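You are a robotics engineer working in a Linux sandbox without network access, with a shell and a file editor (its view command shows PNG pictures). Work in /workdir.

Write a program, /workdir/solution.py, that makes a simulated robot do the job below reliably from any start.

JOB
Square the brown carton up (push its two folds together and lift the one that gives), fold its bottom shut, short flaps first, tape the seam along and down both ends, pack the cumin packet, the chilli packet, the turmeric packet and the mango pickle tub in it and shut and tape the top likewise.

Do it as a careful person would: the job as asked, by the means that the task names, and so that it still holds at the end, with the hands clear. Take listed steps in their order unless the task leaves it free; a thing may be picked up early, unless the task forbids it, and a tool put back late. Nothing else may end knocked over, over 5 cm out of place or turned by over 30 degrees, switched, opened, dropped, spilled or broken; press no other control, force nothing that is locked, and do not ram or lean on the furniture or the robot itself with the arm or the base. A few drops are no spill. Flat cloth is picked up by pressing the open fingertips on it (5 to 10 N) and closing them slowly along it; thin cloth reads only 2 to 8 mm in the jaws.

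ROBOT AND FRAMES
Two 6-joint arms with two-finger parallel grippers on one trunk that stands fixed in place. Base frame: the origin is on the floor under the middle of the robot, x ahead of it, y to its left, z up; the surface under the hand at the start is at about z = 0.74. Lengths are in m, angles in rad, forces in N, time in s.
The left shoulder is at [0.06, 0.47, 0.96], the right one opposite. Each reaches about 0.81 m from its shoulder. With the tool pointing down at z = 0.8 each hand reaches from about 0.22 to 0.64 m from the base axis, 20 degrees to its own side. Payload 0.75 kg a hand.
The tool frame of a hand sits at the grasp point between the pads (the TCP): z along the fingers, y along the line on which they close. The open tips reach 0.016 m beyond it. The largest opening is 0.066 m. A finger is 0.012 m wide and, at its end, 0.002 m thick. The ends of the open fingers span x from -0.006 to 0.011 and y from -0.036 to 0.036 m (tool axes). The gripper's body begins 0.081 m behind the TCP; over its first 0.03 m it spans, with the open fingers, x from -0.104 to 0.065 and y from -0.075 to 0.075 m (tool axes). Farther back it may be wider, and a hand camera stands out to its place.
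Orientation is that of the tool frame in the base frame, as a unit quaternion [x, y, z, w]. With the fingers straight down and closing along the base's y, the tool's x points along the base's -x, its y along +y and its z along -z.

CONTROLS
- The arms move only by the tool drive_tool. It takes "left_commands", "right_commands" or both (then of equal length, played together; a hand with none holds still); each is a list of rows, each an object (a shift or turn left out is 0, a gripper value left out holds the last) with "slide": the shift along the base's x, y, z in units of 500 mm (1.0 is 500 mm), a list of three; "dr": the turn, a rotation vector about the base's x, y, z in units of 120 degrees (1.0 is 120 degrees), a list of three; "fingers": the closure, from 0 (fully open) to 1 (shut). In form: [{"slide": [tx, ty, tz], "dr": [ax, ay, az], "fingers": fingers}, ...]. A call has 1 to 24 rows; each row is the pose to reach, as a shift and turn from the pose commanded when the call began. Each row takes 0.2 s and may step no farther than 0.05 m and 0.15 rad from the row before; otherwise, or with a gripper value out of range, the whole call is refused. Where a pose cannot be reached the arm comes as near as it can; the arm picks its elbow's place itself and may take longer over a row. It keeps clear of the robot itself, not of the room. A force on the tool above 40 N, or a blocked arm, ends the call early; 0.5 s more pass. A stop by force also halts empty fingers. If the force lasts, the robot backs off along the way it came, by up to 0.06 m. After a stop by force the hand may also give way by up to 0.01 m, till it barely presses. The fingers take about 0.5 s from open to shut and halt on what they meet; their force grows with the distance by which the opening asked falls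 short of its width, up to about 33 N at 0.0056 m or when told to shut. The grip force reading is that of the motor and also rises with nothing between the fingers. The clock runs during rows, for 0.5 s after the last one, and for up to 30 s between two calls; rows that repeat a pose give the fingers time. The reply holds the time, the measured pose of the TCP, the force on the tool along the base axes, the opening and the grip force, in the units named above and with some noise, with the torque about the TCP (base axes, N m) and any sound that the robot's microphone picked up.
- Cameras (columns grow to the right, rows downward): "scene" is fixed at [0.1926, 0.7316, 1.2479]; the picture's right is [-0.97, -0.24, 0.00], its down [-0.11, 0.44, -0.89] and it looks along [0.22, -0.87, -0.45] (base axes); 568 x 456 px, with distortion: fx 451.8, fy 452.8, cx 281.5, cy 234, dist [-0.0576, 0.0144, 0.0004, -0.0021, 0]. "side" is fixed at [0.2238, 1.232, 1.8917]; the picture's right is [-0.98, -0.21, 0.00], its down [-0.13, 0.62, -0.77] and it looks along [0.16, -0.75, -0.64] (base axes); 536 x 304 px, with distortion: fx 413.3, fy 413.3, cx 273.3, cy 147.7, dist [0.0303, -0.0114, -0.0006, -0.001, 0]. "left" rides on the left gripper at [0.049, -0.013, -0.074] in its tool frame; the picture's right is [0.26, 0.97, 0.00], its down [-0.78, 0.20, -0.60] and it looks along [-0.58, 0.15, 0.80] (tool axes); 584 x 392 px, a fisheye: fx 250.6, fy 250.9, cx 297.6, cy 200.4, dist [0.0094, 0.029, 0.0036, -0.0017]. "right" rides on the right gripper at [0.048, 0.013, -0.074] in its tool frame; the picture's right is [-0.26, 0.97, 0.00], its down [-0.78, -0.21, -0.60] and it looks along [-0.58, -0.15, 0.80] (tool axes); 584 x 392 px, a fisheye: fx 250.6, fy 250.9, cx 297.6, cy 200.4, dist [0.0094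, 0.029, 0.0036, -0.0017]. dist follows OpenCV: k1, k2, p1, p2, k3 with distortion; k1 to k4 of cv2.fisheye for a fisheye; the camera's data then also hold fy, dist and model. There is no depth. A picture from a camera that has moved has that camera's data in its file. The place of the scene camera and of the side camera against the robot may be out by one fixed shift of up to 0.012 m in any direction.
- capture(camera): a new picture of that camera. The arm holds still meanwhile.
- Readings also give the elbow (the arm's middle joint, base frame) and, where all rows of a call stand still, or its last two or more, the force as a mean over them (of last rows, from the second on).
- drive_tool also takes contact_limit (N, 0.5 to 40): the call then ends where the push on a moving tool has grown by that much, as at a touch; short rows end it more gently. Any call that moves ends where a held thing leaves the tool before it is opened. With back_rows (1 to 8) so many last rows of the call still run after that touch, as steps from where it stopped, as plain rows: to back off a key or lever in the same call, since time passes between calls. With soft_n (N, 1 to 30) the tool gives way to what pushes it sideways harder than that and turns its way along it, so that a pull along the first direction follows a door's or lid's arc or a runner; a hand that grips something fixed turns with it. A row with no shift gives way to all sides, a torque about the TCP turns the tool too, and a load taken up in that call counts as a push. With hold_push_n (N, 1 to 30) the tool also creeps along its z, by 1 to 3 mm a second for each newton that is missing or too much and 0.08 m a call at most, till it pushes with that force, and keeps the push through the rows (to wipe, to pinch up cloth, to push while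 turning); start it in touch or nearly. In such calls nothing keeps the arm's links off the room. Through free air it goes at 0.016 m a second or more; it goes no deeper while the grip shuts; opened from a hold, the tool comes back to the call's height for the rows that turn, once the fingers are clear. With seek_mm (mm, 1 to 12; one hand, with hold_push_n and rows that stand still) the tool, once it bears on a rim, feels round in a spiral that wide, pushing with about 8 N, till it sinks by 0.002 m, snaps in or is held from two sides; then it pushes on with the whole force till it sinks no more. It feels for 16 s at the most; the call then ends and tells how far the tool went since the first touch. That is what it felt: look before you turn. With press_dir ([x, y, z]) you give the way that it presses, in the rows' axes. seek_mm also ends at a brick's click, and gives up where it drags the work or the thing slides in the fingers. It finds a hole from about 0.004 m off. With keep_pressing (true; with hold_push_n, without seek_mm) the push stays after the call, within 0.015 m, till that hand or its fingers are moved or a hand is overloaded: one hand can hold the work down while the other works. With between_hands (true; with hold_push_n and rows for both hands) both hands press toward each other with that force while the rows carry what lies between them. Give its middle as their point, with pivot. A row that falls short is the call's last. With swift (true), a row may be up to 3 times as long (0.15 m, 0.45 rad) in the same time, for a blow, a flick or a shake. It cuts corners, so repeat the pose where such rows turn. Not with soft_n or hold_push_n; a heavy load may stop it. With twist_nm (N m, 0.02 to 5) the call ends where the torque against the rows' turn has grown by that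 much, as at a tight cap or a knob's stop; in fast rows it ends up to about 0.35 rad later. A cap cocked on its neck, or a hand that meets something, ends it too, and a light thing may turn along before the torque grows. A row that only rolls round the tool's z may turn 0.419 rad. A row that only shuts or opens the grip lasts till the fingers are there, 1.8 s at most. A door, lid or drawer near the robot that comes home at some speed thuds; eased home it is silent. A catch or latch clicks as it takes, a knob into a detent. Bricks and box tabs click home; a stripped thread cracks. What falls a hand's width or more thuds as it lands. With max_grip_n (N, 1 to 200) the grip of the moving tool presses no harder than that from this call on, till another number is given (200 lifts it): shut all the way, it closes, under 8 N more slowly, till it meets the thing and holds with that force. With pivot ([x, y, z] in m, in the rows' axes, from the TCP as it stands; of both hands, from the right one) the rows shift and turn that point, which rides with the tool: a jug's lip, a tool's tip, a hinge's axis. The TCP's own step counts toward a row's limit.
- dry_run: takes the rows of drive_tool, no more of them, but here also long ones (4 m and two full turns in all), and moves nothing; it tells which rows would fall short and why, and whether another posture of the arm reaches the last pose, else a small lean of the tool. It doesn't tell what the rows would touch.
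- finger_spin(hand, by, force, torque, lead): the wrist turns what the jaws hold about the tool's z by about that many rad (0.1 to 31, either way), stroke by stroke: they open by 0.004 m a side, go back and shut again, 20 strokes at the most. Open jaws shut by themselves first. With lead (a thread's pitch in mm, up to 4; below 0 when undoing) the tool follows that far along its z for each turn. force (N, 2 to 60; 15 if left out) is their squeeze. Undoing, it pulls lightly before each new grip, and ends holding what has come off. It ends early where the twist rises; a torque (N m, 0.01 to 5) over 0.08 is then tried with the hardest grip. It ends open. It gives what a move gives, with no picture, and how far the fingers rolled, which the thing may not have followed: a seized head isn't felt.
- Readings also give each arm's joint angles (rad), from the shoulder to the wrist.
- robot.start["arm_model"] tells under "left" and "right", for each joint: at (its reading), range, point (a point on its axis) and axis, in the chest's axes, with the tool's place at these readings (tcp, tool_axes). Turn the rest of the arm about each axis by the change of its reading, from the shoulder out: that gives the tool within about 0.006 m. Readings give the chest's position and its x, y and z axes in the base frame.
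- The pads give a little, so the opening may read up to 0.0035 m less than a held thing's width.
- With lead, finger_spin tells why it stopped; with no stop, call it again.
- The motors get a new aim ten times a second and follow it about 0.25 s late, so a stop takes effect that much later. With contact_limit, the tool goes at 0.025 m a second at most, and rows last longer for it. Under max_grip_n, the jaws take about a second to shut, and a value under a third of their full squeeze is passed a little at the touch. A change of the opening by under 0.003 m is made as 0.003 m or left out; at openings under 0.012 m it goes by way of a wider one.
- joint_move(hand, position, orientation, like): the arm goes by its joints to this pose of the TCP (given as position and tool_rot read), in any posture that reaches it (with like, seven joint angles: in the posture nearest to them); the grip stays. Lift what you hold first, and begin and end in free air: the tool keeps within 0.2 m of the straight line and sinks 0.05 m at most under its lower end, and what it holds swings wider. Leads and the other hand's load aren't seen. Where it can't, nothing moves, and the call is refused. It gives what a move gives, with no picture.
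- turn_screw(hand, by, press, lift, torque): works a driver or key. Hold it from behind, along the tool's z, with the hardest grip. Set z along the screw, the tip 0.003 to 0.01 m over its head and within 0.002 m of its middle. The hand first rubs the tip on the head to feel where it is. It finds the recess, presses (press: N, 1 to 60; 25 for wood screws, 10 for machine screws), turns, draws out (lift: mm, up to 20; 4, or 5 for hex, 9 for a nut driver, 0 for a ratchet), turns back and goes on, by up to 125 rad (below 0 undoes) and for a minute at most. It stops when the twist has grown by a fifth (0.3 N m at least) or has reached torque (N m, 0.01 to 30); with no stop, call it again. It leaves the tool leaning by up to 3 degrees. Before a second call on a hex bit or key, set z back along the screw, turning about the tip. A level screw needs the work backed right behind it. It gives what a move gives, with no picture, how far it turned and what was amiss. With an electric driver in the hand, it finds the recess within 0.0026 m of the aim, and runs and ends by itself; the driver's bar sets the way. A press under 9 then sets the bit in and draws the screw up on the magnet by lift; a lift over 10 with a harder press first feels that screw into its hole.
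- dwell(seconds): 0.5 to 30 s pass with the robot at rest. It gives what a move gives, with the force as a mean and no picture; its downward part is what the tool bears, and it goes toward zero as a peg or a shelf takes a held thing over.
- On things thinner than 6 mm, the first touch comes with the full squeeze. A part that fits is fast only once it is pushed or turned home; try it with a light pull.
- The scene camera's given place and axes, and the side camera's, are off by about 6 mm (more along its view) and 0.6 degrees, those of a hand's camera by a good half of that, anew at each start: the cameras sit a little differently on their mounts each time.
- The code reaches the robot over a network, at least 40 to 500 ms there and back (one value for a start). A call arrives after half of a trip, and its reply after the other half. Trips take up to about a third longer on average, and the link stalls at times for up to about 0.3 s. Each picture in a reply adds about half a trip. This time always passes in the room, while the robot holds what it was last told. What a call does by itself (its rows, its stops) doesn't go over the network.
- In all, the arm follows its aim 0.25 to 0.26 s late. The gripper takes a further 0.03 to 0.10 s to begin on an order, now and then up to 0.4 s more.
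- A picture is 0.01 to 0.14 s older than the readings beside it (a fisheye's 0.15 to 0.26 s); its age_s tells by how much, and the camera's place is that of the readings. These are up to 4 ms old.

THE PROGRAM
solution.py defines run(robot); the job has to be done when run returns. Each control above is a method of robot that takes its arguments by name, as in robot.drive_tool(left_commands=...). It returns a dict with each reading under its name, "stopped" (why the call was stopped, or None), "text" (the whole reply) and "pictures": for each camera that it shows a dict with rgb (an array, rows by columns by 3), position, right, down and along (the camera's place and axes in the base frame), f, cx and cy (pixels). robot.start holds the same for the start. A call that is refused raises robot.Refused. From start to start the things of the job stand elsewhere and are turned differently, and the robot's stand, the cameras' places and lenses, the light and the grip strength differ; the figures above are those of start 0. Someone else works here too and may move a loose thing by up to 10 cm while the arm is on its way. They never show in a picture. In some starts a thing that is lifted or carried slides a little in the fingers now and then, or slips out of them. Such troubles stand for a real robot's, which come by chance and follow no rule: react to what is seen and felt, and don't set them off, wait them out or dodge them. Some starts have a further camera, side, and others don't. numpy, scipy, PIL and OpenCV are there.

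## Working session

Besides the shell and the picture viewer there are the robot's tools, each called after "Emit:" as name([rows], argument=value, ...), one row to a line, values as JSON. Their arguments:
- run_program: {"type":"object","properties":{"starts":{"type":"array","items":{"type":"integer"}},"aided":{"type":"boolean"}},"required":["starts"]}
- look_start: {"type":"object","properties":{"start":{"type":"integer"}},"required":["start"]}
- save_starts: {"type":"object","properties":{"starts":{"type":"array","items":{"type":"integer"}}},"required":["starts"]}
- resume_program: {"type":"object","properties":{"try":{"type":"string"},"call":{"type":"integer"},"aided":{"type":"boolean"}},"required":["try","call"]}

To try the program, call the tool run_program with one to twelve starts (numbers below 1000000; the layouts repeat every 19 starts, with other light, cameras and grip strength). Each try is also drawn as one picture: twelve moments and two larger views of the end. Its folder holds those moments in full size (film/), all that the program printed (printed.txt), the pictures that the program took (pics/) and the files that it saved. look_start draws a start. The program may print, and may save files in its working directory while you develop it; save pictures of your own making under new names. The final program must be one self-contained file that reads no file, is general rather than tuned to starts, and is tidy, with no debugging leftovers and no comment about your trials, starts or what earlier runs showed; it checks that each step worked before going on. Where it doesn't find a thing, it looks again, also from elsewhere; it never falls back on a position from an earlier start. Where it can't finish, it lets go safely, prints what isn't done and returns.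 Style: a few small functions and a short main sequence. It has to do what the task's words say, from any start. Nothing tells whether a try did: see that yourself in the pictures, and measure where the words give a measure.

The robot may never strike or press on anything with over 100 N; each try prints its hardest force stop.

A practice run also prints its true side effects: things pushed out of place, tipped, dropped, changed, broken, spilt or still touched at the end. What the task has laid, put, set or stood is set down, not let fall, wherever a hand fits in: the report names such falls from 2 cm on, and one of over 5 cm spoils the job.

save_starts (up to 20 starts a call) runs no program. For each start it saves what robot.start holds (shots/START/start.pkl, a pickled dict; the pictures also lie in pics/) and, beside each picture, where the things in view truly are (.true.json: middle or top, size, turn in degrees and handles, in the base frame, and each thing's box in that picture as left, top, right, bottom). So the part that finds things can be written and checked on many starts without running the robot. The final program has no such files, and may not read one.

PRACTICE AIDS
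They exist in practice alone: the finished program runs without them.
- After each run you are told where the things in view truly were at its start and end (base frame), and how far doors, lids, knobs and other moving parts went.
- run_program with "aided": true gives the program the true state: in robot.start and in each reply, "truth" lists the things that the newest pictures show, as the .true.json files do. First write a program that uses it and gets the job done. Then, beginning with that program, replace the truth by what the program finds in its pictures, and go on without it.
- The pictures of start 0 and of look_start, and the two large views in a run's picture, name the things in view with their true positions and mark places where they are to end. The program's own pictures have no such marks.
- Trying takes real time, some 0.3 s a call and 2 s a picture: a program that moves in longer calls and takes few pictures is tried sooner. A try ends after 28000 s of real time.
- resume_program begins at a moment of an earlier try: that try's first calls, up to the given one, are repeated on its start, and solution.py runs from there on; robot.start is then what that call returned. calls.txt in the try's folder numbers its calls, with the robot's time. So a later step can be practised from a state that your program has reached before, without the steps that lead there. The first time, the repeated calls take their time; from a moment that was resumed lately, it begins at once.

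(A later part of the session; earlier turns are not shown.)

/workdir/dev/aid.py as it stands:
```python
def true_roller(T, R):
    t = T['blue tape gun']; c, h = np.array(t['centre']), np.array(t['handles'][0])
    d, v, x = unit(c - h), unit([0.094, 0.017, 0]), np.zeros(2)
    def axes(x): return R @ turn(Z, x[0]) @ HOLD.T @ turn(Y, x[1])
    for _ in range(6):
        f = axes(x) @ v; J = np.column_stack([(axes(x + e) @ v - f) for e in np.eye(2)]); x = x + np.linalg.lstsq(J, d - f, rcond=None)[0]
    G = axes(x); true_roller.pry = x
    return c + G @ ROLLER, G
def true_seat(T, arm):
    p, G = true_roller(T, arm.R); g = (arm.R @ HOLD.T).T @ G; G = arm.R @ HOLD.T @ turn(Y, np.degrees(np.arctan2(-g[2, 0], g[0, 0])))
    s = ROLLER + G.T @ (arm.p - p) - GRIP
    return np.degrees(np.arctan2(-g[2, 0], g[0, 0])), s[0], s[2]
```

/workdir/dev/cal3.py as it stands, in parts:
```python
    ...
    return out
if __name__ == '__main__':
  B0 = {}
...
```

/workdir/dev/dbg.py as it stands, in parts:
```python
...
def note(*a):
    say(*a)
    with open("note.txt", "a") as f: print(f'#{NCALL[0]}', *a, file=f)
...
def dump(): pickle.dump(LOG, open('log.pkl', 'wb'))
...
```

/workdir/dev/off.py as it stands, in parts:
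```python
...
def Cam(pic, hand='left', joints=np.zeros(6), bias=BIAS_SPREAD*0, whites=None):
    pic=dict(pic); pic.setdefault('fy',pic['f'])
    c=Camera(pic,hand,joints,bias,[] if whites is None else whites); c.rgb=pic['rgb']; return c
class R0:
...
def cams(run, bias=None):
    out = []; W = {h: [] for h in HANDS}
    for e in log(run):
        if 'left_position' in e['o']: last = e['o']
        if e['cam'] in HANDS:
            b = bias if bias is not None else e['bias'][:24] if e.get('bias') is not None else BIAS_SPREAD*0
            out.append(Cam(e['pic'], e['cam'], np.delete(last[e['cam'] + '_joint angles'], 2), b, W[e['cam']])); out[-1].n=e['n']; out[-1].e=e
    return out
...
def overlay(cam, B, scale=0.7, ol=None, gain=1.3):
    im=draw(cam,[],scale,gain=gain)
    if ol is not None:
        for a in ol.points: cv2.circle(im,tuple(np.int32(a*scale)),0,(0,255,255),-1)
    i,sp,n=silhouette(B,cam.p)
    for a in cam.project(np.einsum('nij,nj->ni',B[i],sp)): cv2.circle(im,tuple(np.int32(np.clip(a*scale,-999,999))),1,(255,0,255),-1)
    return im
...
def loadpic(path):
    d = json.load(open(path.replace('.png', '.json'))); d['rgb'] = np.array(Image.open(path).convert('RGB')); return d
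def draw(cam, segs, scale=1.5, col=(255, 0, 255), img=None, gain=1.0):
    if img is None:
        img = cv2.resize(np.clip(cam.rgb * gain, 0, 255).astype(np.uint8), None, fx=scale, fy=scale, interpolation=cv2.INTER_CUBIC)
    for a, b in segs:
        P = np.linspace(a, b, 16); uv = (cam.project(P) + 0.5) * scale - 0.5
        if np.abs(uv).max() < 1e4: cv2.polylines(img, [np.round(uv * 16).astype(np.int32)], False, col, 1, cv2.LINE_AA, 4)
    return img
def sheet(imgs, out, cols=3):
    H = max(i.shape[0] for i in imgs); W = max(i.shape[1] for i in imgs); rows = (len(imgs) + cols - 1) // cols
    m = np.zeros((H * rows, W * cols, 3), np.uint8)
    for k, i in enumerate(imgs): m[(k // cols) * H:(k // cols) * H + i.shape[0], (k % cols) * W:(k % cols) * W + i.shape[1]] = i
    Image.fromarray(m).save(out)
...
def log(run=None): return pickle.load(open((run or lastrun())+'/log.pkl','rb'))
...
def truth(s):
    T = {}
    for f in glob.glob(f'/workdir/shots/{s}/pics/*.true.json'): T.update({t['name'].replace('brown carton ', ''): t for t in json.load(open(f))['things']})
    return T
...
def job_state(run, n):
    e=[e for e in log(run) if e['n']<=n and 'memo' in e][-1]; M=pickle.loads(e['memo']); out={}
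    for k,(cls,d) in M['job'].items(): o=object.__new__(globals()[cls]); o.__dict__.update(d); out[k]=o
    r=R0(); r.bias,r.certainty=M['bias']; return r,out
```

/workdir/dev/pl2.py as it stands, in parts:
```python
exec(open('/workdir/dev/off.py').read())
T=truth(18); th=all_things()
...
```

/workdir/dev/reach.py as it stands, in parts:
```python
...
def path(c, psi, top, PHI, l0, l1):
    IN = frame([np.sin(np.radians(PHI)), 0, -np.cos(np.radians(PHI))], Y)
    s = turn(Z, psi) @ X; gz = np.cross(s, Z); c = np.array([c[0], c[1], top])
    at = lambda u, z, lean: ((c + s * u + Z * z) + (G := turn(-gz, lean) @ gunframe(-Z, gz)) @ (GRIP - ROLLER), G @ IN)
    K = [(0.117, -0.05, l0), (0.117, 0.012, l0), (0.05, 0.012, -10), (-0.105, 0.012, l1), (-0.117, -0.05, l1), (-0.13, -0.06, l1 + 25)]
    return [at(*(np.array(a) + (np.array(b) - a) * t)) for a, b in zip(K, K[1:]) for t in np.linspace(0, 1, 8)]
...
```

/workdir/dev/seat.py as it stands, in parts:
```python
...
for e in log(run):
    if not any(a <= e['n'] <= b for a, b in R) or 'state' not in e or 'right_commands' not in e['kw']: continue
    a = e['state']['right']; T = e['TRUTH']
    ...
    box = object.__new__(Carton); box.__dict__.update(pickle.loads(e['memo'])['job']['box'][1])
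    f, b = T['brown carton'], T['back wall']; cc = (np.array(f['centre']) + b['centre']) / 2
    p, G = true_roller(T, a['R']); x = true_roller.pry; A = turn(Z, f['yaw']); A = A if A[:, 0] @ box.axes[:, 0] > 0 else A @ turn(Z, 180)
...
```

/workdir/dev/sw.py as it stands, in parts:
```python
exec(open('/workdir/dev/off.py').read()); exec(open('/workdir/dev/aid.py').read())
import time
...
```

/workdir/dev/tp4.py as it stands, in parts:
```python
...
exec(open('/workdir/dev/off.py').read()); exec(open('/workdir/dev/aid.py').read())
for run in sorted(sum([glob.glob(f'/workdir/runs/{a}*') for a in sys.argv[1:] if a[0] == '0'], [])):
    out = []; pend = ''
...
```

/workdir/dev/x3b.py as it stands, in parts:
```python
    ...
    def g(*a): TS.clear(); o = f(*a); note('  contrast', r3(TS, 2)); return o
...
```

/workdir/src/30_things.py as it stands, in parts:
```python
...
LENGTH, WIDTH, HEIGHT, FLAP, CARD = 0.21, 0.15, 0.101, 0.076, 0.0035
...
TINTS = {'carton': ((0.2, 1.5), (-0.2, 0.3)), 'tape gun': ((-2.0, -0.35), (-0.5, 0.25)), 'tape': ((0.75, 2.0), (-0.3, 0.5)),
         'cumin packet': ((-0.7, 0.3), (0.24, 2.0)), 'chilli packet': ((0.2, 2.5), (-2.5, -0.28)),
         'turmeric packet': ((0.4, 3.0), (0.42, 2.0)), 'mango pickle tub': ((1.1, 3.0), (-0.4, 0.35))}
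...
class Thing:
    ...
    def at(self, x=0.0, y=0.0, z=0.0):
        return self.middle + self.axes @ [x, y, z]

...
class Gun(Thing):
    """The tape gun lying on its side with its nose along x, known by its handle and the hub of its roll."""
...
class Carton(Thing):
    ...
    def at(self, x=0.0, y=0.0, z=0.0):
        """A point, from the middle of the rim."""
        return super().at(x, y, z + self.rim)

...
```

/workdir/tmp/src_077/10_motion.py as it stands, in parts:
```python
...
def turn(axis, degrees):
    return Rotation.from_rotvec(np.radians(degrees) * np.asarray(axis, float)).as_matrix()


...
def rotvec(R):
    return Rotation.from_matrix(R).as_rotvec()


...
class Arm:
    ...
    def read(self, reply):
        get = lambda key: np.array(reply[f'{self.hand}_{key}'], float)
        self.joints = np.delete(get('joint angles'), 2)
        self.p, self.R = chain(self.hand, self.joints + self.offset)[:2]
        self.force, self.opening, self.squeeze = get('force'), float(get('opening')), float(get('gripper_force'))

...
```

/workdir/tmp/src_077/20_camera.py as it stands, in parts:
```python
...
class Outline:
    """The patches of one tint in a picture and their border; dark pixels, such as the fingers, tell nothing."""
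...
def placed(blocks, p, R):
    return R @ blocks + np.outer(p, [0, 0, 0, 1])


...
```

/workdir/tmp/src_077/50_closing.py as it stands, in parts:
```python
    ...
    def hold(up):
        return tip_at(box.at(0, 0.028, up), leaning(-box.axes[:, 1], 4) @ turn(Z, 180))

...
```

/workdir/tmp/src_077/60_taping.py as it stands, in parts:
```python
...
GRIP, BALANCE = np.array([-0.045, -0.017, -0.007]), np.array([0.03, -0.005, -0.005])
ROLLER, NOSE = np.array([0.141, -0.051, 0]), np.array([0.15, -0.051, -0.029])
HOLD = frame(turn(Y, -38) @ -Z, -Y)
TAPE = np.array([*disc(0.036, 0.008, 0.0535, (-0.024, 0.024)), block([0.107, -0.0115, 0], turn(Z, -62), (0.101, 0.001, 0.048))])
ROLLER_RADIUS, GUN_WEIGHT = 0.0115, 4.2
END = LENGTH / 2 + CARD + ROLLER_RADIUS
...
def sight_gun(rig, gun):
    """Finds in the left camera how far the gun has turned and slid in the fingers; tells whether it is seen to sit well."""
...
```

```bash
cd /workdir; cat > dev/tp5.py <<'E'
# true roller path (along from END, left, up) for far wall and edge
exec(open('/workdir/dev/off.py').read()); exec(open('/workdir/dev/aid.py').read())
for run in sorted(sum([glob.glob(f'/workdir/runs/{a}*') for a in sys.argv[1:] if a[0] == '0'], [])):
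    out = []; on=False
    for e in log(run):
        snd = e['o'].get('text', '').partition('heard:')[2].split('\n')[0].replace('rip', 'r').replace('snap', 'S').replace(',', '').replace(' ', '')
        if 'state' not in e or 'right_commands' not in e['kw']: continue
        a = e['state']['right']; T = e['TRUTH']
        if a['weight'] < 3: continue
        box = object.__new__(Carton); box.__dict__.update(pickle.loads(e['memo'])['job']['box'][1]); push = box.axes.T @ a['aim'][2]
        if push[0] < -4.1 and push[2] > 2.5 and not on: on=True; out=[f"{run[-3:]} #{e['n']}{'T' if box.upright else 'B'} G{e['o']['right_gripper_force']:.0f}"]
        if not on: continue
        if T.get('blue tape gun', {}).get('n', -1) < e['n'] or 'back wall' not in T or 'brown carton' not in T: out.append('?'+snd)
        else:
            f, b = T['brown carton'], T['back wall']; cc = (np.array(f['centre']) + b['centre']) / 2
            p, G = true_roller(T, a['R']); A = turn(Z, f['yaw']); A = A if A[:, 0] @ box.axes[:, 0] > 0 else A @ turn(Z, 180)
            l = A.T @ (p - cc); g = A.T @ G
            out.append(f"({(l[0]-END)*1000:.0f},{l[1] * 1000:.0f},{(l[2] - HEIGHT / 2 - 0.014) * 1000:.0f} l{np.degrees(np.arctan2(g[0, 0], -g[2, 0])):.0f})" + snd)
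        if push[2] < -9: on=False; print(' '.join(out))
E
python3 dev/tp5.py 078 074 076 075
```

```text
247 #156B G23 (-1,-1,-13 l-6)rr (1,3,-13 l-3) (-26,12,1 l-6) (-67,11,2 l3)rr
248 #154B G22 (-2,6,-11 l-7)rr (-0,19,-14 l-3)r (-6,20,-3 l-1) (-29,25,8 l-6) (-69,26,2 l3)
248 #202B G21 (-1,17,-10 l-7)r (15,25,24 l-0) (22,-98,39 l1)S (19,23,26 l0) (20,3,-73 l-8) (14,4,-66 l-8) (-70,36,7 l-20)rr (-33,17,1 l-10) (-31,14,2 l-7) (-74,3,0 l3)rr
248 #513T G21 (-1,5,-12 l-8)rr (-6,6,-7 l-5)r (-28,9,1 l-6) (-70,-0,0 l3)rr
248 #577T G21 (0,-3,-18 l-6)rr (-0,10,-13 l-2) (-8,13,-1 l-2) (-33,19,6 l-7) (-69,13,1 l3)rr
248 #625T G21 (0,0,-16 l-6)rr (-1,11,-10 l-3) (-27,22,2 l-6) (-68,24,3 l3)
249 #156B G33 (2,-3,-17 l-3)rr (-5,-0,-6 l-4) (-26,2,3 l-5) (-70,-1,1 l3)rr
249 #431T G33 (-1,-1,-13 l-4)rr (-8,2,-2 l-5)r (-25,2,6 l-6) (-66,-3,0 l4)rr
250 #167B G33 (0,-7,-22 l-3)rrr (-6,-5,-5 l-4) (-30,-1,4 l-6) (-71,-3,-0 l3)rr
251 #154B G30 (2,-4,-18 l-3)rrr (-7,-2,-5 l-4) (-25,0,1 l-5) (-70,-1,0 l4)rr
251 #428T G30 (1,-4,-18 l-4)rr (-8,-1,-3 l-4) (-26,1,5 l-6) (-67,1,1 l4)rr
251 #475T G30 (1,-8,-20 l-3)rrr (-8,-6,-2 l-4) (-25,-5,3 l-5) (-66,-6,-0 l5)rr
252 #167B G33 (-0,4,-21 l-4)rr (-10,7,-4 l-6) (-24,5,3 l-6) (-65,2,-0 l3)rr
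252 #468T G33 (1,-4,-24 l-3)rSrr (-10,1,-3 l-6) (-27,2,1 l-6) (-66,5,1 l3)rr
252 #508T G33 (2,-8,-21 l-4)rr (-11,-4,-1 l-6) (-21,-4,3 l-6) (-65,-6,0 l3)rr
253 #154B G32 (-1,-0,-16 l-5)rr (-7,1,-5 l-6) (-26,6,4 l-7) (-70,4,1 l2)rr
253 #451T G33 (1,-2,-19 l-4)rr (-6,-1,-4 l-4) (-25,-1,4 l-6) (-65,-2,-0 l3)rr
254 #153B G32 (1,-4,-16 l-3)rr (-5,-1,-7 l-4)r (-29,2,0 l-6) (-66,-1,0 l4)rr
254 #470T G32 (0,-4,-24 l-3)rr (-3,-4,-9 l-3) (-31,4,1 l-5) (-67,2,1 l4)rr
255 #157B G33 (1,-4,-21 l-4)rr (-6,-3,-7 l-5) (-25,-1,2 l-6) (-69,-4,-0 l3)rr
255 #431T G33 (1,-3,-18 l-4)rr (-15,2,1 l-8)r (-27,1,7 l-7) (-67,-4,1 l3)rr
256 #155B G20 (-7,1,-6 l-8)rr (-6,6,-6 l-6) (-27,12,1 l-7) (-66,8,1 l3)r
256 #462T G20 (-7,4,-5 l-9)rr (-4,3,-7 l-5) (-13,2,1 l-3) (-68,-5,1 l2)rr
256 #509T G20 (-4,-3,-8 l-8)rr (-6,-1,-6 l-5) (-29,2,3 l-7) (-67,-8,-0 l3)rr
257 #160B G33 (-0,1,-18 l-4)rr (-5,4,-6 l-4) (-24,5,1 l-5) (-68,1,0 l4)rr
257 #451T G33 (-0,0,-18 l-3)rr (-7,3,-4 l-4)r (-29,2,4 l-6) (-71,4,1 l3)rr
258 #155B G33 (-0,7,-19 l-4)rr (-11,10,-2 l-5) (-27,12,4 l-6) (-70,10,1 l3)rr
258 #441T G33 (0,-0,-18 l-3)rr (-28,7,2 l-9)r (-29,4,6 l-7) (-72,3,0 l3)rr
248 #563T G22 (-1,1,-10 l-6)rrr (-6,6,-6 l-4) (-34,9,-0 l-6) (-75,4,1 l2)rr
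248 #613T G21 (-7,1,-6 l-7)rr (-6,6,-6 l-4) (-34,9,2 l-7) (-74,0,0 l3)rr
250 #165B G33 (1,-2,-20 l-4)rr (-0,-2,-11 l-4) (-30,3,2 l-6) (-71,0,-0 l4)rr
259 #157B G28 (-1,1,-21 l-4)rr (-8,1,-4 l-5) (-28,5,1 l-6) (-68,2,-0 l3)rr
262 #158B G22 (1,2,-15 l-6)rr (-0,14,-14 l-3) (-26,24,3 l-7) (-67,22,2 l3)
262 #209B G23 (2,7,-16 l-5)rr (-0,16,-15 l-4) (-12,21,-1 l-3) (-21,23,3 l-5) (-67,23,2 l3)
262 #261B G22 (-4,9,-8 l-6)rr (-3,4,-8 l-4) (-23,7,2 l-5) (-74,-6,-0 l2)rr
262 #311B G22 (1,2,-17 l-6)rr (-0,5,-15 l-3) (-7,7,-5 l-2) (-9,5,-2 l-2) (1,-12,-27 l16)r
264 #158B G33 (-0,-2,-22 l-3)rr (-5,-1,-8 l-4) (-28,5,2 l-6) (-74,6,1 l3)rr
266 #154B G26 (1,-1,-22 l-5)rrr (-1,3,-10 l-3) (-29,10,2 l-7) (-68,7,2 l3)rr
270 #153B G33 (-0,-0,-13 l-4)rr (-25,8,0 l-8)r (-27,2,5 l-5) (-69,-0,0 l4)rr
```

```bash
cd /workdir; python3 dev/tp4.py 078_start262; cat > dev/sg.py <<'E'
exec(open('/workdir/dev/off.py').read())
ims=[]
def whites_for(run,n):
    W=[]
    for f in sorted(glob.glob(f'/workdir/runs/{run}/pics/*_left.png'))[1:]:
        if int(os.path.basename(f)[:3])<=min(n,150): Cam(loadpic(f),whites=W)
    return W
for run,n in (('077_start266',188),('077_start266',194),('077_start264',519),('077_start264',557),('077_start270',185),('077_start270',191)):
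    c=Cam(loadpic(f'/workdir/runs/{run}/pics/{n}_left.png'),whites=whites_for(run,n)); o=Outline(c,TINTS['tape'])
    s=2.5; im=draw(c,[],s,gain=1.3)
    for a in o.points: cv2.circle(im,tuple(np.int32((a+.5)*s)),1,(0,255,255),-1)
    ims.append(im[int(180*s):,int(170*s):int(340*s)])
sheet(ims,'/workdir/tmp/a.png',3)
E
python3 dev/sg.py
```

```text
262 G23 #158B (-15,2)l-6p15rr [11]S (-27,8)l63p7 (-31,10)l63p13r (-58,10)l63p14r S
262 G22 #209B (-16,7)l-5p15rr [6]S (-30,8)l62p8 (-29,8)l64p12r (-60,1)l64p13r S
262 G22 #261B (-8,9)l-6p14rr [-6]rr [-2]rrrr (-34,2)l61p9 (-34,1)l63p13Sr (-61,-7)l62p14r S
262 G22 #311B (-17,2)l-6p15rr r S
```

View /workdir/tmp/a.png

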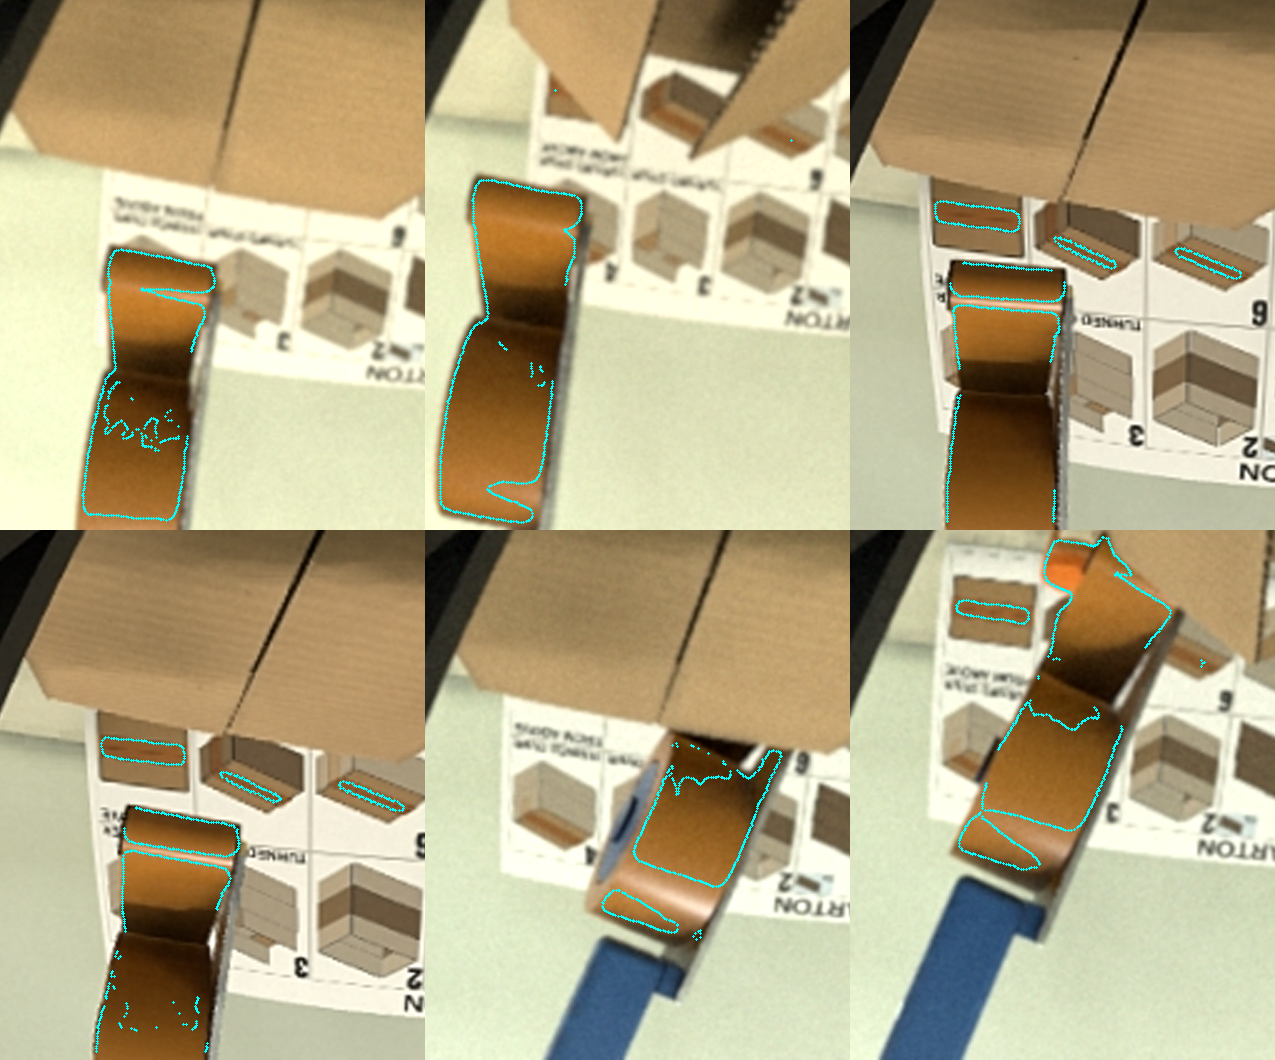

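```bash
cd /workdir; python3 dev/tp4.py 074 075 076 078 | sed -E 's/\(-?[0-9]+,-?[0-9]+\)l-[0-9]+p[0-9]+[rS]* //g; s/\[-?[0-9]+\]r+ //g' | cut -c1-120
```

```text
247 G23 #156B (-23,1)l65p3r (-55,-1)l65p12rr S
248 G21 #154B r Srrrr (-27,7)l66p4 (-55,5)l68p12rr S
248 G22 #202B S rrrrr (-27,5)l66p3 (-54,-4)l67p12rr S
248 G21 #513T rrrr (-26,5)l65p5 (-58,-9)l65p14Sr SrS
248 G22 #577T (-30,-1)l65p5 (-59,-19)l65p14Sr S
248 G21 #625T Srrrr (-30,-2)l64p6 (-58,-21)l65p13Sr S
249 G33 #156B (-27,3)l65p0r (-63,4)l65p2rr S
249 G33 #431T (-25,3)l64p1r (-59,2)l65p3rr SrSrS
250 G33 #167B rrrrr (-23,-0)l65p1r (-59,4)l64p2rr S
250 G0 #457T (-98,-48)l2p11
251 G30 #154B (-29,1)l64p1r (-65,3)l63p4rr S
251 G30 #428T (-29,3)l64p2r (-66,4)l63p4rrSr S
251 G30 #475T (-27,3)l65p1r (-60,7)l64p3rr SrS
252 G33 #167B (-33,0)l63p3r (-67,4)l63p5r S
252 G33 #468T [-201]S
252 G33 #508T (-32,5)l63p3r (-62,7)l63p4r SrS
253 G33 #154B (-27,4)l63p2r (-60,9)l63p3rr S
253 G33 #451T rrrr (-24,4)l63p2r (-55,6)l63p4rr SrS
254 G31 #153B (-28,5)l64p1r (-63,6)l64p2rr S
254 G32 #470T (-28,6)l65p0r (-60,7)l65p1rr SrS
255 G33 #157B (-25,-2)l64p1r (-60,2)l64p2rr S
255 G34 #431T (-25,1)l64p1r (-57,-2)l65p2rr SrSrS
256 G20 #155B (-29,-0)l64p6 (-56,-4)l66p13rr S
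256 G20 #462T (-39,-2)l60p10Sr (-57,-11)l65p13r SrS
256 G21 #509T (-30,6)l63p7 (-54,5)l66p13rr SrS
257 G33 #160B (-29,6)l63p2r (-66,8)l63p5r S
257 G33 #451T (-28,11)l63p3r (-58,11)l63p4rr SrS
258 G33 #155B rrrr (-26,5)l65p1r (-60,10)l64p4rr S
258 G33 #441T (-27,10)l65p1r (-56,12)l65p3rr SrSrS
248 G21 #522T (-25,4)l66p3 (-26,5)l66p6 (-28,6)l66p8 (-31,4)l65p11r (-30,3)l65p12 (-28,-0)l66p13 (-37,-1)l66p13r (-42,-1
248 G21 #522T (-24,4)l66p2 (-29,1)l66p12r (-51,-2)l67p12rr SrS
248 G21 #563T rrrrr (-22,5)l67p1 (-22,8)l68p10r (-57,0)l67p12r SrS
248 G21 #613T rrrr (-20,5)l68p1 (-20,8)l68p10r (-52,5)l68p12r rSrS
250 G33 #165B rrrrrr (-25,4)l65p0r (-30,5)l65p1 (-59,5)l65p1rr S
259 G28 #157B (-28,6)l63p3r (-32,4)l64p5r (-63,8)l63p7r S
262 G23 #158B [11]S (-27,8)l63p7 (-31,10)l63p13r (-58,10)l63p14r S
262 G22 #209B [6]S (-30,8)l62p8 (-29,8)l64p12r (-60,1)l64p13r S
262 G22 #261B (-34,2)l61p9 (-34,1)l63p13Sr (-61,-7)l62p14r S
262 G22 #311B r S
264 G33 #158B rrrrrr (-30,1)l65p1r (-36,-1)l66p1 (-60,-1)l66p1r S
266 G27 #154B (-26,2)l64p3r (-28,0)l65p6 (-65,-10)l62p11rr S
270 G33 #153B (-30,8)l64p1r (-36,8)l64p3r (-63,10)l64p3r S
```

```bash
cd /workdir; cat > dev/tp6.py <<'E'
exec(open('/workdir/dev/off.py').read()); exec(open('/workdir/dev/aid.py').read())
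for run in sorted(sum([glob.glob(f'/workdir/runs/{a}*') for a in sys.argv[1:] if a[0] == '0'], [])):
    L=[e for e in log(run) if 'state' in e and 'right_commands' in e['kw'] and e['state']['right']['weight']>3]
    def info(e):
        a = e['state']['right']; T = e['TRUTH']; J=pickle.loads(e['memo'])['job']
        box = object.__new__(Carton); box.__dict__.update(J['box'][1]); gun=J['gun'][1]
        read=(a['p'] + a['R'] @ gun['hold'].T @ (ROLLER - gun['grip']) - box.at(z=0.003 + ROLLER_RADIUS)) @ box.axes
        push = box.axes.T @ a['aim'][2]
        if T.get('blue tape gun', {}).get('n', -1) < e['n'] or 'back wall' not in T or 'brown carton' not in T: return push,read,None,a
        f, b = T['brown carton'], T['back wall']; cc = (np.array(f['centre']) + b['centre']) / 2
        p, G = true_roller(T, a['R']); A = turn(Z, f['yaw']); A = A if A[:, 0] @ box.axes[:, 0] > 0 else A @ turn(Z, 180)
        return push,read,A.T @ (p - cc)-Z*(HEIGHT/2+0.014),a
    I=[info(e) for e in L]; hang=0
    for k,(push,read,true,a) in enumerate(I):
        if push[2]<-9 and abs(push[0])<1: hang=a['opening']
        if push[0]>0.5 and abs(I[k-1][0]).max()<0.1 and abs(I[k-2][0][2]+5)<0.1:
            print(run[-3:],L[k]['n'],f"G{a['squeeze']:.0f} hang {hang*1000:.1f}",' | '.join(f"o{(I[j][3]['opening']-hang)*1000:+.1f} r{I[j][1][2]*1000:.0f} t{I[j][2][2]*1000:.0f}" if I[j][2] is not None else '?' for j in range(k-2,k+2)))
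E
python3 dev/tp6.py 074 076 078 | sort -k3,3
```

```text
256 166 G20 hang 21.8 o+0.0 r-6 t-8 | o+0.0 r-18 t-21 | o+1.3 r-14 t-29 | o+3.0 r-27 t-56
256 473 G20 hang 21.8 o+0.0 r-7 t-7 | o+0.0 r-16 t-18 | o+1.7 r-15 t-39 | o+2.6 r-27 t-57
256 520 G20 hang 21.8 o+0.0 r-6 t-6 | o+0.0 r-15 t-15 | o+1.3 r-15 t-30 | o+3.2 r-25 t-54
248 166 G21 hang 21.9 o+0.0 r-7 t-11 | o+0.0 r-18 t-22 | o+0.8 r-15 t-27 | o+2.7 r-24 t-55
248 220 G21 hang 21.9 o+0.0 r-8 t-12 | o+0.0 r-16 t-22 | o+0.5 r-15 t-27 | o+2.7 r-23 t-54
248 524 G21 hang 0.0 o+21.9 r-6 t-7 | o+21.9 r-16 t-18 | o+22.1 r-15 t-24 | o+24.3 r2 t-29
248 524 G21 hang 21.9 o+0.0 r-5 t-8 | o+0.0 r-16 t-18 | o+0.8 r-13 t-26 | o+3.5 r-20 t-58
248 574 G21 hang 21.9 o+0.0 r-8 t-9 | o+0.0 r-16 t-18 | o+0.0 r-17 t-22 | o+2.1 r4 t-22
248 589 G21 hang 21.9 o+0.0 r-5 t-7 | o+0.0 r-16 t-20 | o+1.1 r-14 t-30 | o+3.5 r-23 t-59
248 624 G21 hang 21.9 o+0.0 r-6 t-8 | o+0.0 r-16 t-19 | o+0.0 r-15 t-20 | o+2.1 r6 t-20
248 636 G21 hang 21.9 o+0.0 r-6 t-7 | o+0.0 r-15 t-17 | o+1.1 r-14 t-30 | o+2.9 r-26 t-58
262 169 G22 hang 21.9 o-0.1 r-6 t-4 | o+0.0 r-18 t-18 | o+0.8 r-18 t-27 | o+2.1 r-8 t-31
262 221 G22 hang 21.9 o+0.1 r-4 t-1 | o+0.0 r-19 t-18 | o+0.8 r-17 t-30 | o+1.7 r-8 t-29
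262 272 G22 hang 21.9 o+0.0 r-7 t-5 | o+0.0 r-16 t-16 | o+0.7 r-17 t-34 | o+2.2 r-7 t-34
247 167 G24 hang 22.0 o+0.0 r-7 t-6 | o+0.0 r-17 t-17 | o+0.6 r-16 t-23 | o+2.2 r-28 t-55
266 165 G25 hang 21.8 o+0.0 r-8 t-7 | o+0.0 r-17 t-16 | o+0.3 r-23 t-26 | o+1.0 r-17 t-28
259 168 G28 hang 22.0 o+0.0 r-8 t-6 | o+0.0 r-19 t-17 | o+0.0 r-24 t-28 | o+0.4 r-24 t-32
251 165 G30 hang 21.9 o+0.0 r-7 t-5 | o+0.0 r-18 t-19 | o+0.1 r-25 t-29 | o+0.3 r-56 t-65
251 439 G30 hang 21.9 o+0.0 r-7 t-5 | o+0.0 r-17 t-15 | o+0.1 r-25 t-29 | o+0.5 r-56 t-66
251 486 G30 hang 21.9 o+0.0 r-6 t-4 | o+0.0 r-15 t-14 | o+0.1 r-24 t-27 | o+0.3 r-53 t-60
249 442 G32 hang 21.7 o+0.0 r-5 t-4 | o+0.0 r-16 t-16 | o+0.3 r-23 t-25 | o+0.3 r-53 t-59
250 176 G32 hang 21.7 o+0.0 r-9 t-9 | o+0.0 r-20 t-19 | o+0.3 r-25 t-25 | o+0.3 r-28 t-30
254 164 G32 hang 21.8 o+0.0 r-7 t-7 | o+0.0 r-18 t-18 | o+0.3 r-25 t-28 | o+0.3 r-58 t-63
254 481 G32 hang 21.8 o+0.0 r-8 t-6 | o+0.0 r-15 t-14 | o+0.0 r-28 t-28 | o+0.3 r-57 t-60
249 167 G33 hang 21.7 o+0.0 r-8 t-7 | o+0.0 r-19 t-19 | o+0.3 r-23 t-27 | o+0.3 r-55 t-63
250 178 G33 hang 21.7 o+0.0 r-8 t-7 | o+0.0 r-20 t-19 | o+0.3 r-22 t-23 | o+0.3 r-55 t-59
252 178 G33 hang 21.9 o+0.0 r-5 t-5 | o+0.0 r-18 t-19 | o+0.1 r-26 t-33 | o+0.3 r-57 t-67
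253 165 G33 hang 21.8 o+0.0 r-9 t-7 | o+0.0 r-19 t-17 | o+0.0 r-25 t-27 | o+0.3 r-57 t-60
253 462 G33 hang 21.8 o+0.0 r-8 t-6 | o+0.0 r-14 t-11 | o+0.0 r-23 t-24 | o+0.3 r-50 t-55
255 168 G33 hang 21.8 o+0.0 r-8 t-7 | o+0.0 r-20 t-19 | o+0.0 r-24 t-25 | o+0.3 r-57 t-60
257 171 G33 hang 21.9 o+0.0 r-7 t-5 | o+0.0 r-18 t-18 | o+0.1 r-26 t-29 | o+0.3 r-57 t-66
257 462 G33 hang 21.9 o+0.0 r-8 t-5 | o+0.0 r-16 t-13 | o+0.1 r-25 t-28 | o+0.3 r-52 t-58
258 166 G33 hang 21.8 o+0.0 r-6 t-6 | o+0.0 r-16 t-15 | o+0.0 r-24 t-26 | o+0.3 r-54 t-60
258 452 G33 hang 21.8 o+0.0 r-6 t-6 | o+0.0 r-13 t-12 | o+0.0 r-25 t-27 | o+0.3 r-52 t-56
264 169 G33 hang 21.9 o+0.0 r-7 t-10 | o+0.0 r-17 t-21 | o+0.0 r-24 t-30 | o+0.0 r-30 t-36
270 164 G33 hang 21.6 o+0.0 r-6 t-5 | o+0.0 r-19 t-19 | o+0.2 r-24 t-30 | o+0.2 r-29 t-36
252 519 G34 hang 21.9 o+0.0 r-5 t-3 | o+0.0 r-16 t-15 | o+0.1 r-26 t-32 | o+0.3 r-55 t-62
255 442 G34 hang 21.8 o+0.0 r-9 t-7 | o+0.0 r-17 t-15 | o+0.0 r-25 t-25 | o+0.3 r-56 t-57
```

```bash
cd /workdir; cat > dev/sg2.py <<'E'
exec(open('/workdir/dev/off.py').read()); exec(open('/workdir/dev/aid.py').read())
import types
D=[]
for run in sorted(glob.glob('/workdir/runs/07[468]_start*')):
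    ns=[int(l.split()[0][1:]) for l in open(run+'/note.txt') if 'SIGHT' in l]
    L={e['n']:e for e in log(run)}; C={c.n:c for c in cams(run)} if not run.split('/')[-1].startswith('076') else None
    if C is None: continue
    for n in ns:
        e=L[n]; c=C[n]; a=e['state']['right']; arm=types.SimpleNamespace(p=a['p'],R=a['R'])
        r,J=job_state(run,n); T=e['TRUTH']; t=true_seat(T,arm) if T.get('blue tape gun',{}).get('n',-1)>=n-1 else None
        del c.e; D.append(dict(name=f'{run[-12:-9]}_{run[-3:]}#{n}',cam=c,arm=arm,rig=(r.bias,r.certainty),true=t,box=J['box'].__dict__))
pickle.dump([dict(d,cam=d['cam'].__dict__) for d in D],open('/workdir/tmp/sg.pkl','wb')); print(len(D)); print(' '.join(d['name'] for d in D if d['name'][4:7] in ('266','264','270','250')))
E
time python3 dev/sg2.py; grep SIGHT runs/074_start250/note.txt
```

```text
83
074_250#164 074_250#171 074_250#454 078_250#162 078_250#169 078_250#184 078_264#155 078_264#162 078_264#177 078_266#151 078_266#158 078_266#173 078_270#150 078_270#157 078_270#172
#164 SIGHT 0.98 seen [0,1,-2] true [-1,1,2] roller err [0,0,3]
#171 SIGHT 0.93 seen [0,-1,-3] true [0,-1,2] roller err [0,0,3]
#454 SIGHT 0.96 seen [1,4,-3] true [2,5,2] roller err [2,0,7]
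real	0m45.784s
user	0m41.133s
sys	0m4.785s
```

```bash
cd /workdir; cat > dev/sg3.py <<'E'
exec(open('/workdir/dev/off.py').read())
import types
D=pickle.load(open('/workdir/tmp/sg.pkl','rb'))
def mkcam(d): c=object.__new__(Camera); c.__dict__.update(d); return c
def whites_for(run,n):
    W=[]
    for f in sorted(glob.glob(f'/workdir/runs/{run}/pics/*_left.png'))[1:]:
        if int(os.path.basename(f)[:3])<=min(n,150): Cam(loadpic(f),whites=W)
    return W
by={d['name']:d for d in D}
for run,n,like in (('077_start266',188,'078_266#151'),('077_start266',194,'078_266#173'),('077_start264',519,'078_264#155'),('077_start264',524,'078_264#177'),('077_start264',557,'078_264#155'),('077_start270',185,'078_270#150'),('077_start270',191,'078_270#172')):
    c=Cam(loadpic(f'/workdir/runs/{run}/pics/{n}_left.png'),whites=whites_for(run,n))
    d=dict(by[like]); d['cam']=dict(d['cam'],tint=c.tint,light=c.light,rgb=c.rgb); d['name']=f'077_{run[-3:]}#{n}'; d['true']=None; D.append(d)
pickle.dump(D,open('/workdir/tmp/sg_all.pkl','wb'))
E
python3 dev/sg3.py; cat > dev/sg4.py <<'E'
exec(open('/workdir/dev/off.py').read())
import types, time
D=pickle.load(open('/workdir/tmp/sg_all.pkl','rb'))
def mkcam(d): c=object.__new__(Camera); c.__dict__.update(d); return c
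FITS=[]; _fit=fit
def fit(*a,**k): o=_fit(*a,**k); FITS.append(o); return o
def one(d):
    r=R0(); r.bias,r.certainty=d['rig']; r.arm={'right':d['arm']}; c=mkcam(d['cam']); r.look=lambda h:c
    g=Gun(); g.grip,g.hold=GRIP,HOLD; FITS.clear(); t=time.time(); ok=sight_gun(r,g); t=time.time()-t
    v=np.array([np.degrees(rotvec(HOLD @ g.hold.T)[1]), *(g.grip - GRIP)[::2] * 1000]); err=None
    if d['true'] is not None:
        dd,a,b=d['true']; err=g.hold@(g.hold.T @ (ROLLER - g.grip) - (turn(Y, -dd) @ HOLD).T @ (ROLLER - GRIP - [a, 0, b]))*1000
    B=placed(TAPE, d['arm'].p - d['arm'].R @ g.hold.T @ g.grip, d['arm'].R @ g.hold.T)
    return ok,v,err,max(f[1] for f in FITS),c,B,t
if __name__=='__main__':
    sel=[d for d in D if len(sys.argv)<2 or d['name'].startswith(sys.argv[1])]
    R=[one(d) for d in sel]; ims=[]
    for d,(ok,v,err,sh,c,B,t) in zip(sel,R):
        if not ok or sh<0.75 or d['name'][:3]=='077' or (err is not None and np.abs(err-[0,0,3]).max()>6):
            print(d['name'],ok,np.int32(v),f'{sh:.2f}',None if err is None else np.int32(err))
            im=overlay(c,B,2,Outline(c,TINTS['tape']))[330:,340:680].copy(); cv2.putText(im,d['name'],(4,14),0,.5,(255,0,0),1); ims.append(im)
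    E=np.array([r[2] for r in R if r[2] is not None]); S=np.array([r[3] for r in R])
    if len(E): print('err mean',E.mean(0).round(1),'sd',E.std(0).round(1),'share',np.percentile(S,[0,5,25,50]).round(2),'time',np.mean([r[6] for r in R]).round(2))
    if ims: sheet(ims[:10],'/workdir/tmp/a.png',5)
E
time python3 dev/sg4.py
```

```text
074_248#159 True [  5 -10   0] 0.61 [0 0 0]
074_251#151 True [0 8 0] 0.96 [ 0  0 -3]
074_252#512 True [2 3 0] 0.92 [-1  0 -3]
074_254#157 True [ 0 -1  2] 0.97 [-2  0 -4]
074_256#152 True [5 0 2] 0.99 [ 0  0 -4]
074_256#159 True [ 7 -4  0] 0.95 [ 0  0 -4]
074_256#506 True [4 0 3] 1.00 [ 0  0 -3]
074_256#513 True [ 3 -3  1] 0.98 [-1  0 -3]
074_258#159 True [4 3 2] 1.00 [ 0  0 -4]
078_250#184 True [ 1 -5 -4] 0.67 [-1  0  3]
078_266#151 True [-1 -1 -1] 0.74 [0 0 4]
077_266#188 False [0 0 0] 0.56 None
077_266#194 False [0 0 0] 0.47 None
077_264#519 True [-6 -6  4] 1.00 None
077_264#524 True [  2 -11  -1] 0.75 None
077_264#557 True [-1  1  0] 0.93 None
077_270#185 False [0 0 0] 0.38 None
077_270#191 False [0 0 0] 0.28 None
err mean [-0.5  0.   1.4] sd [1.3 0.  3.4] share [0.28 0.63 0.9  0.96] time 0.41
real	0m38.887s
user	0m38.355s
sys	0m0.757s
```

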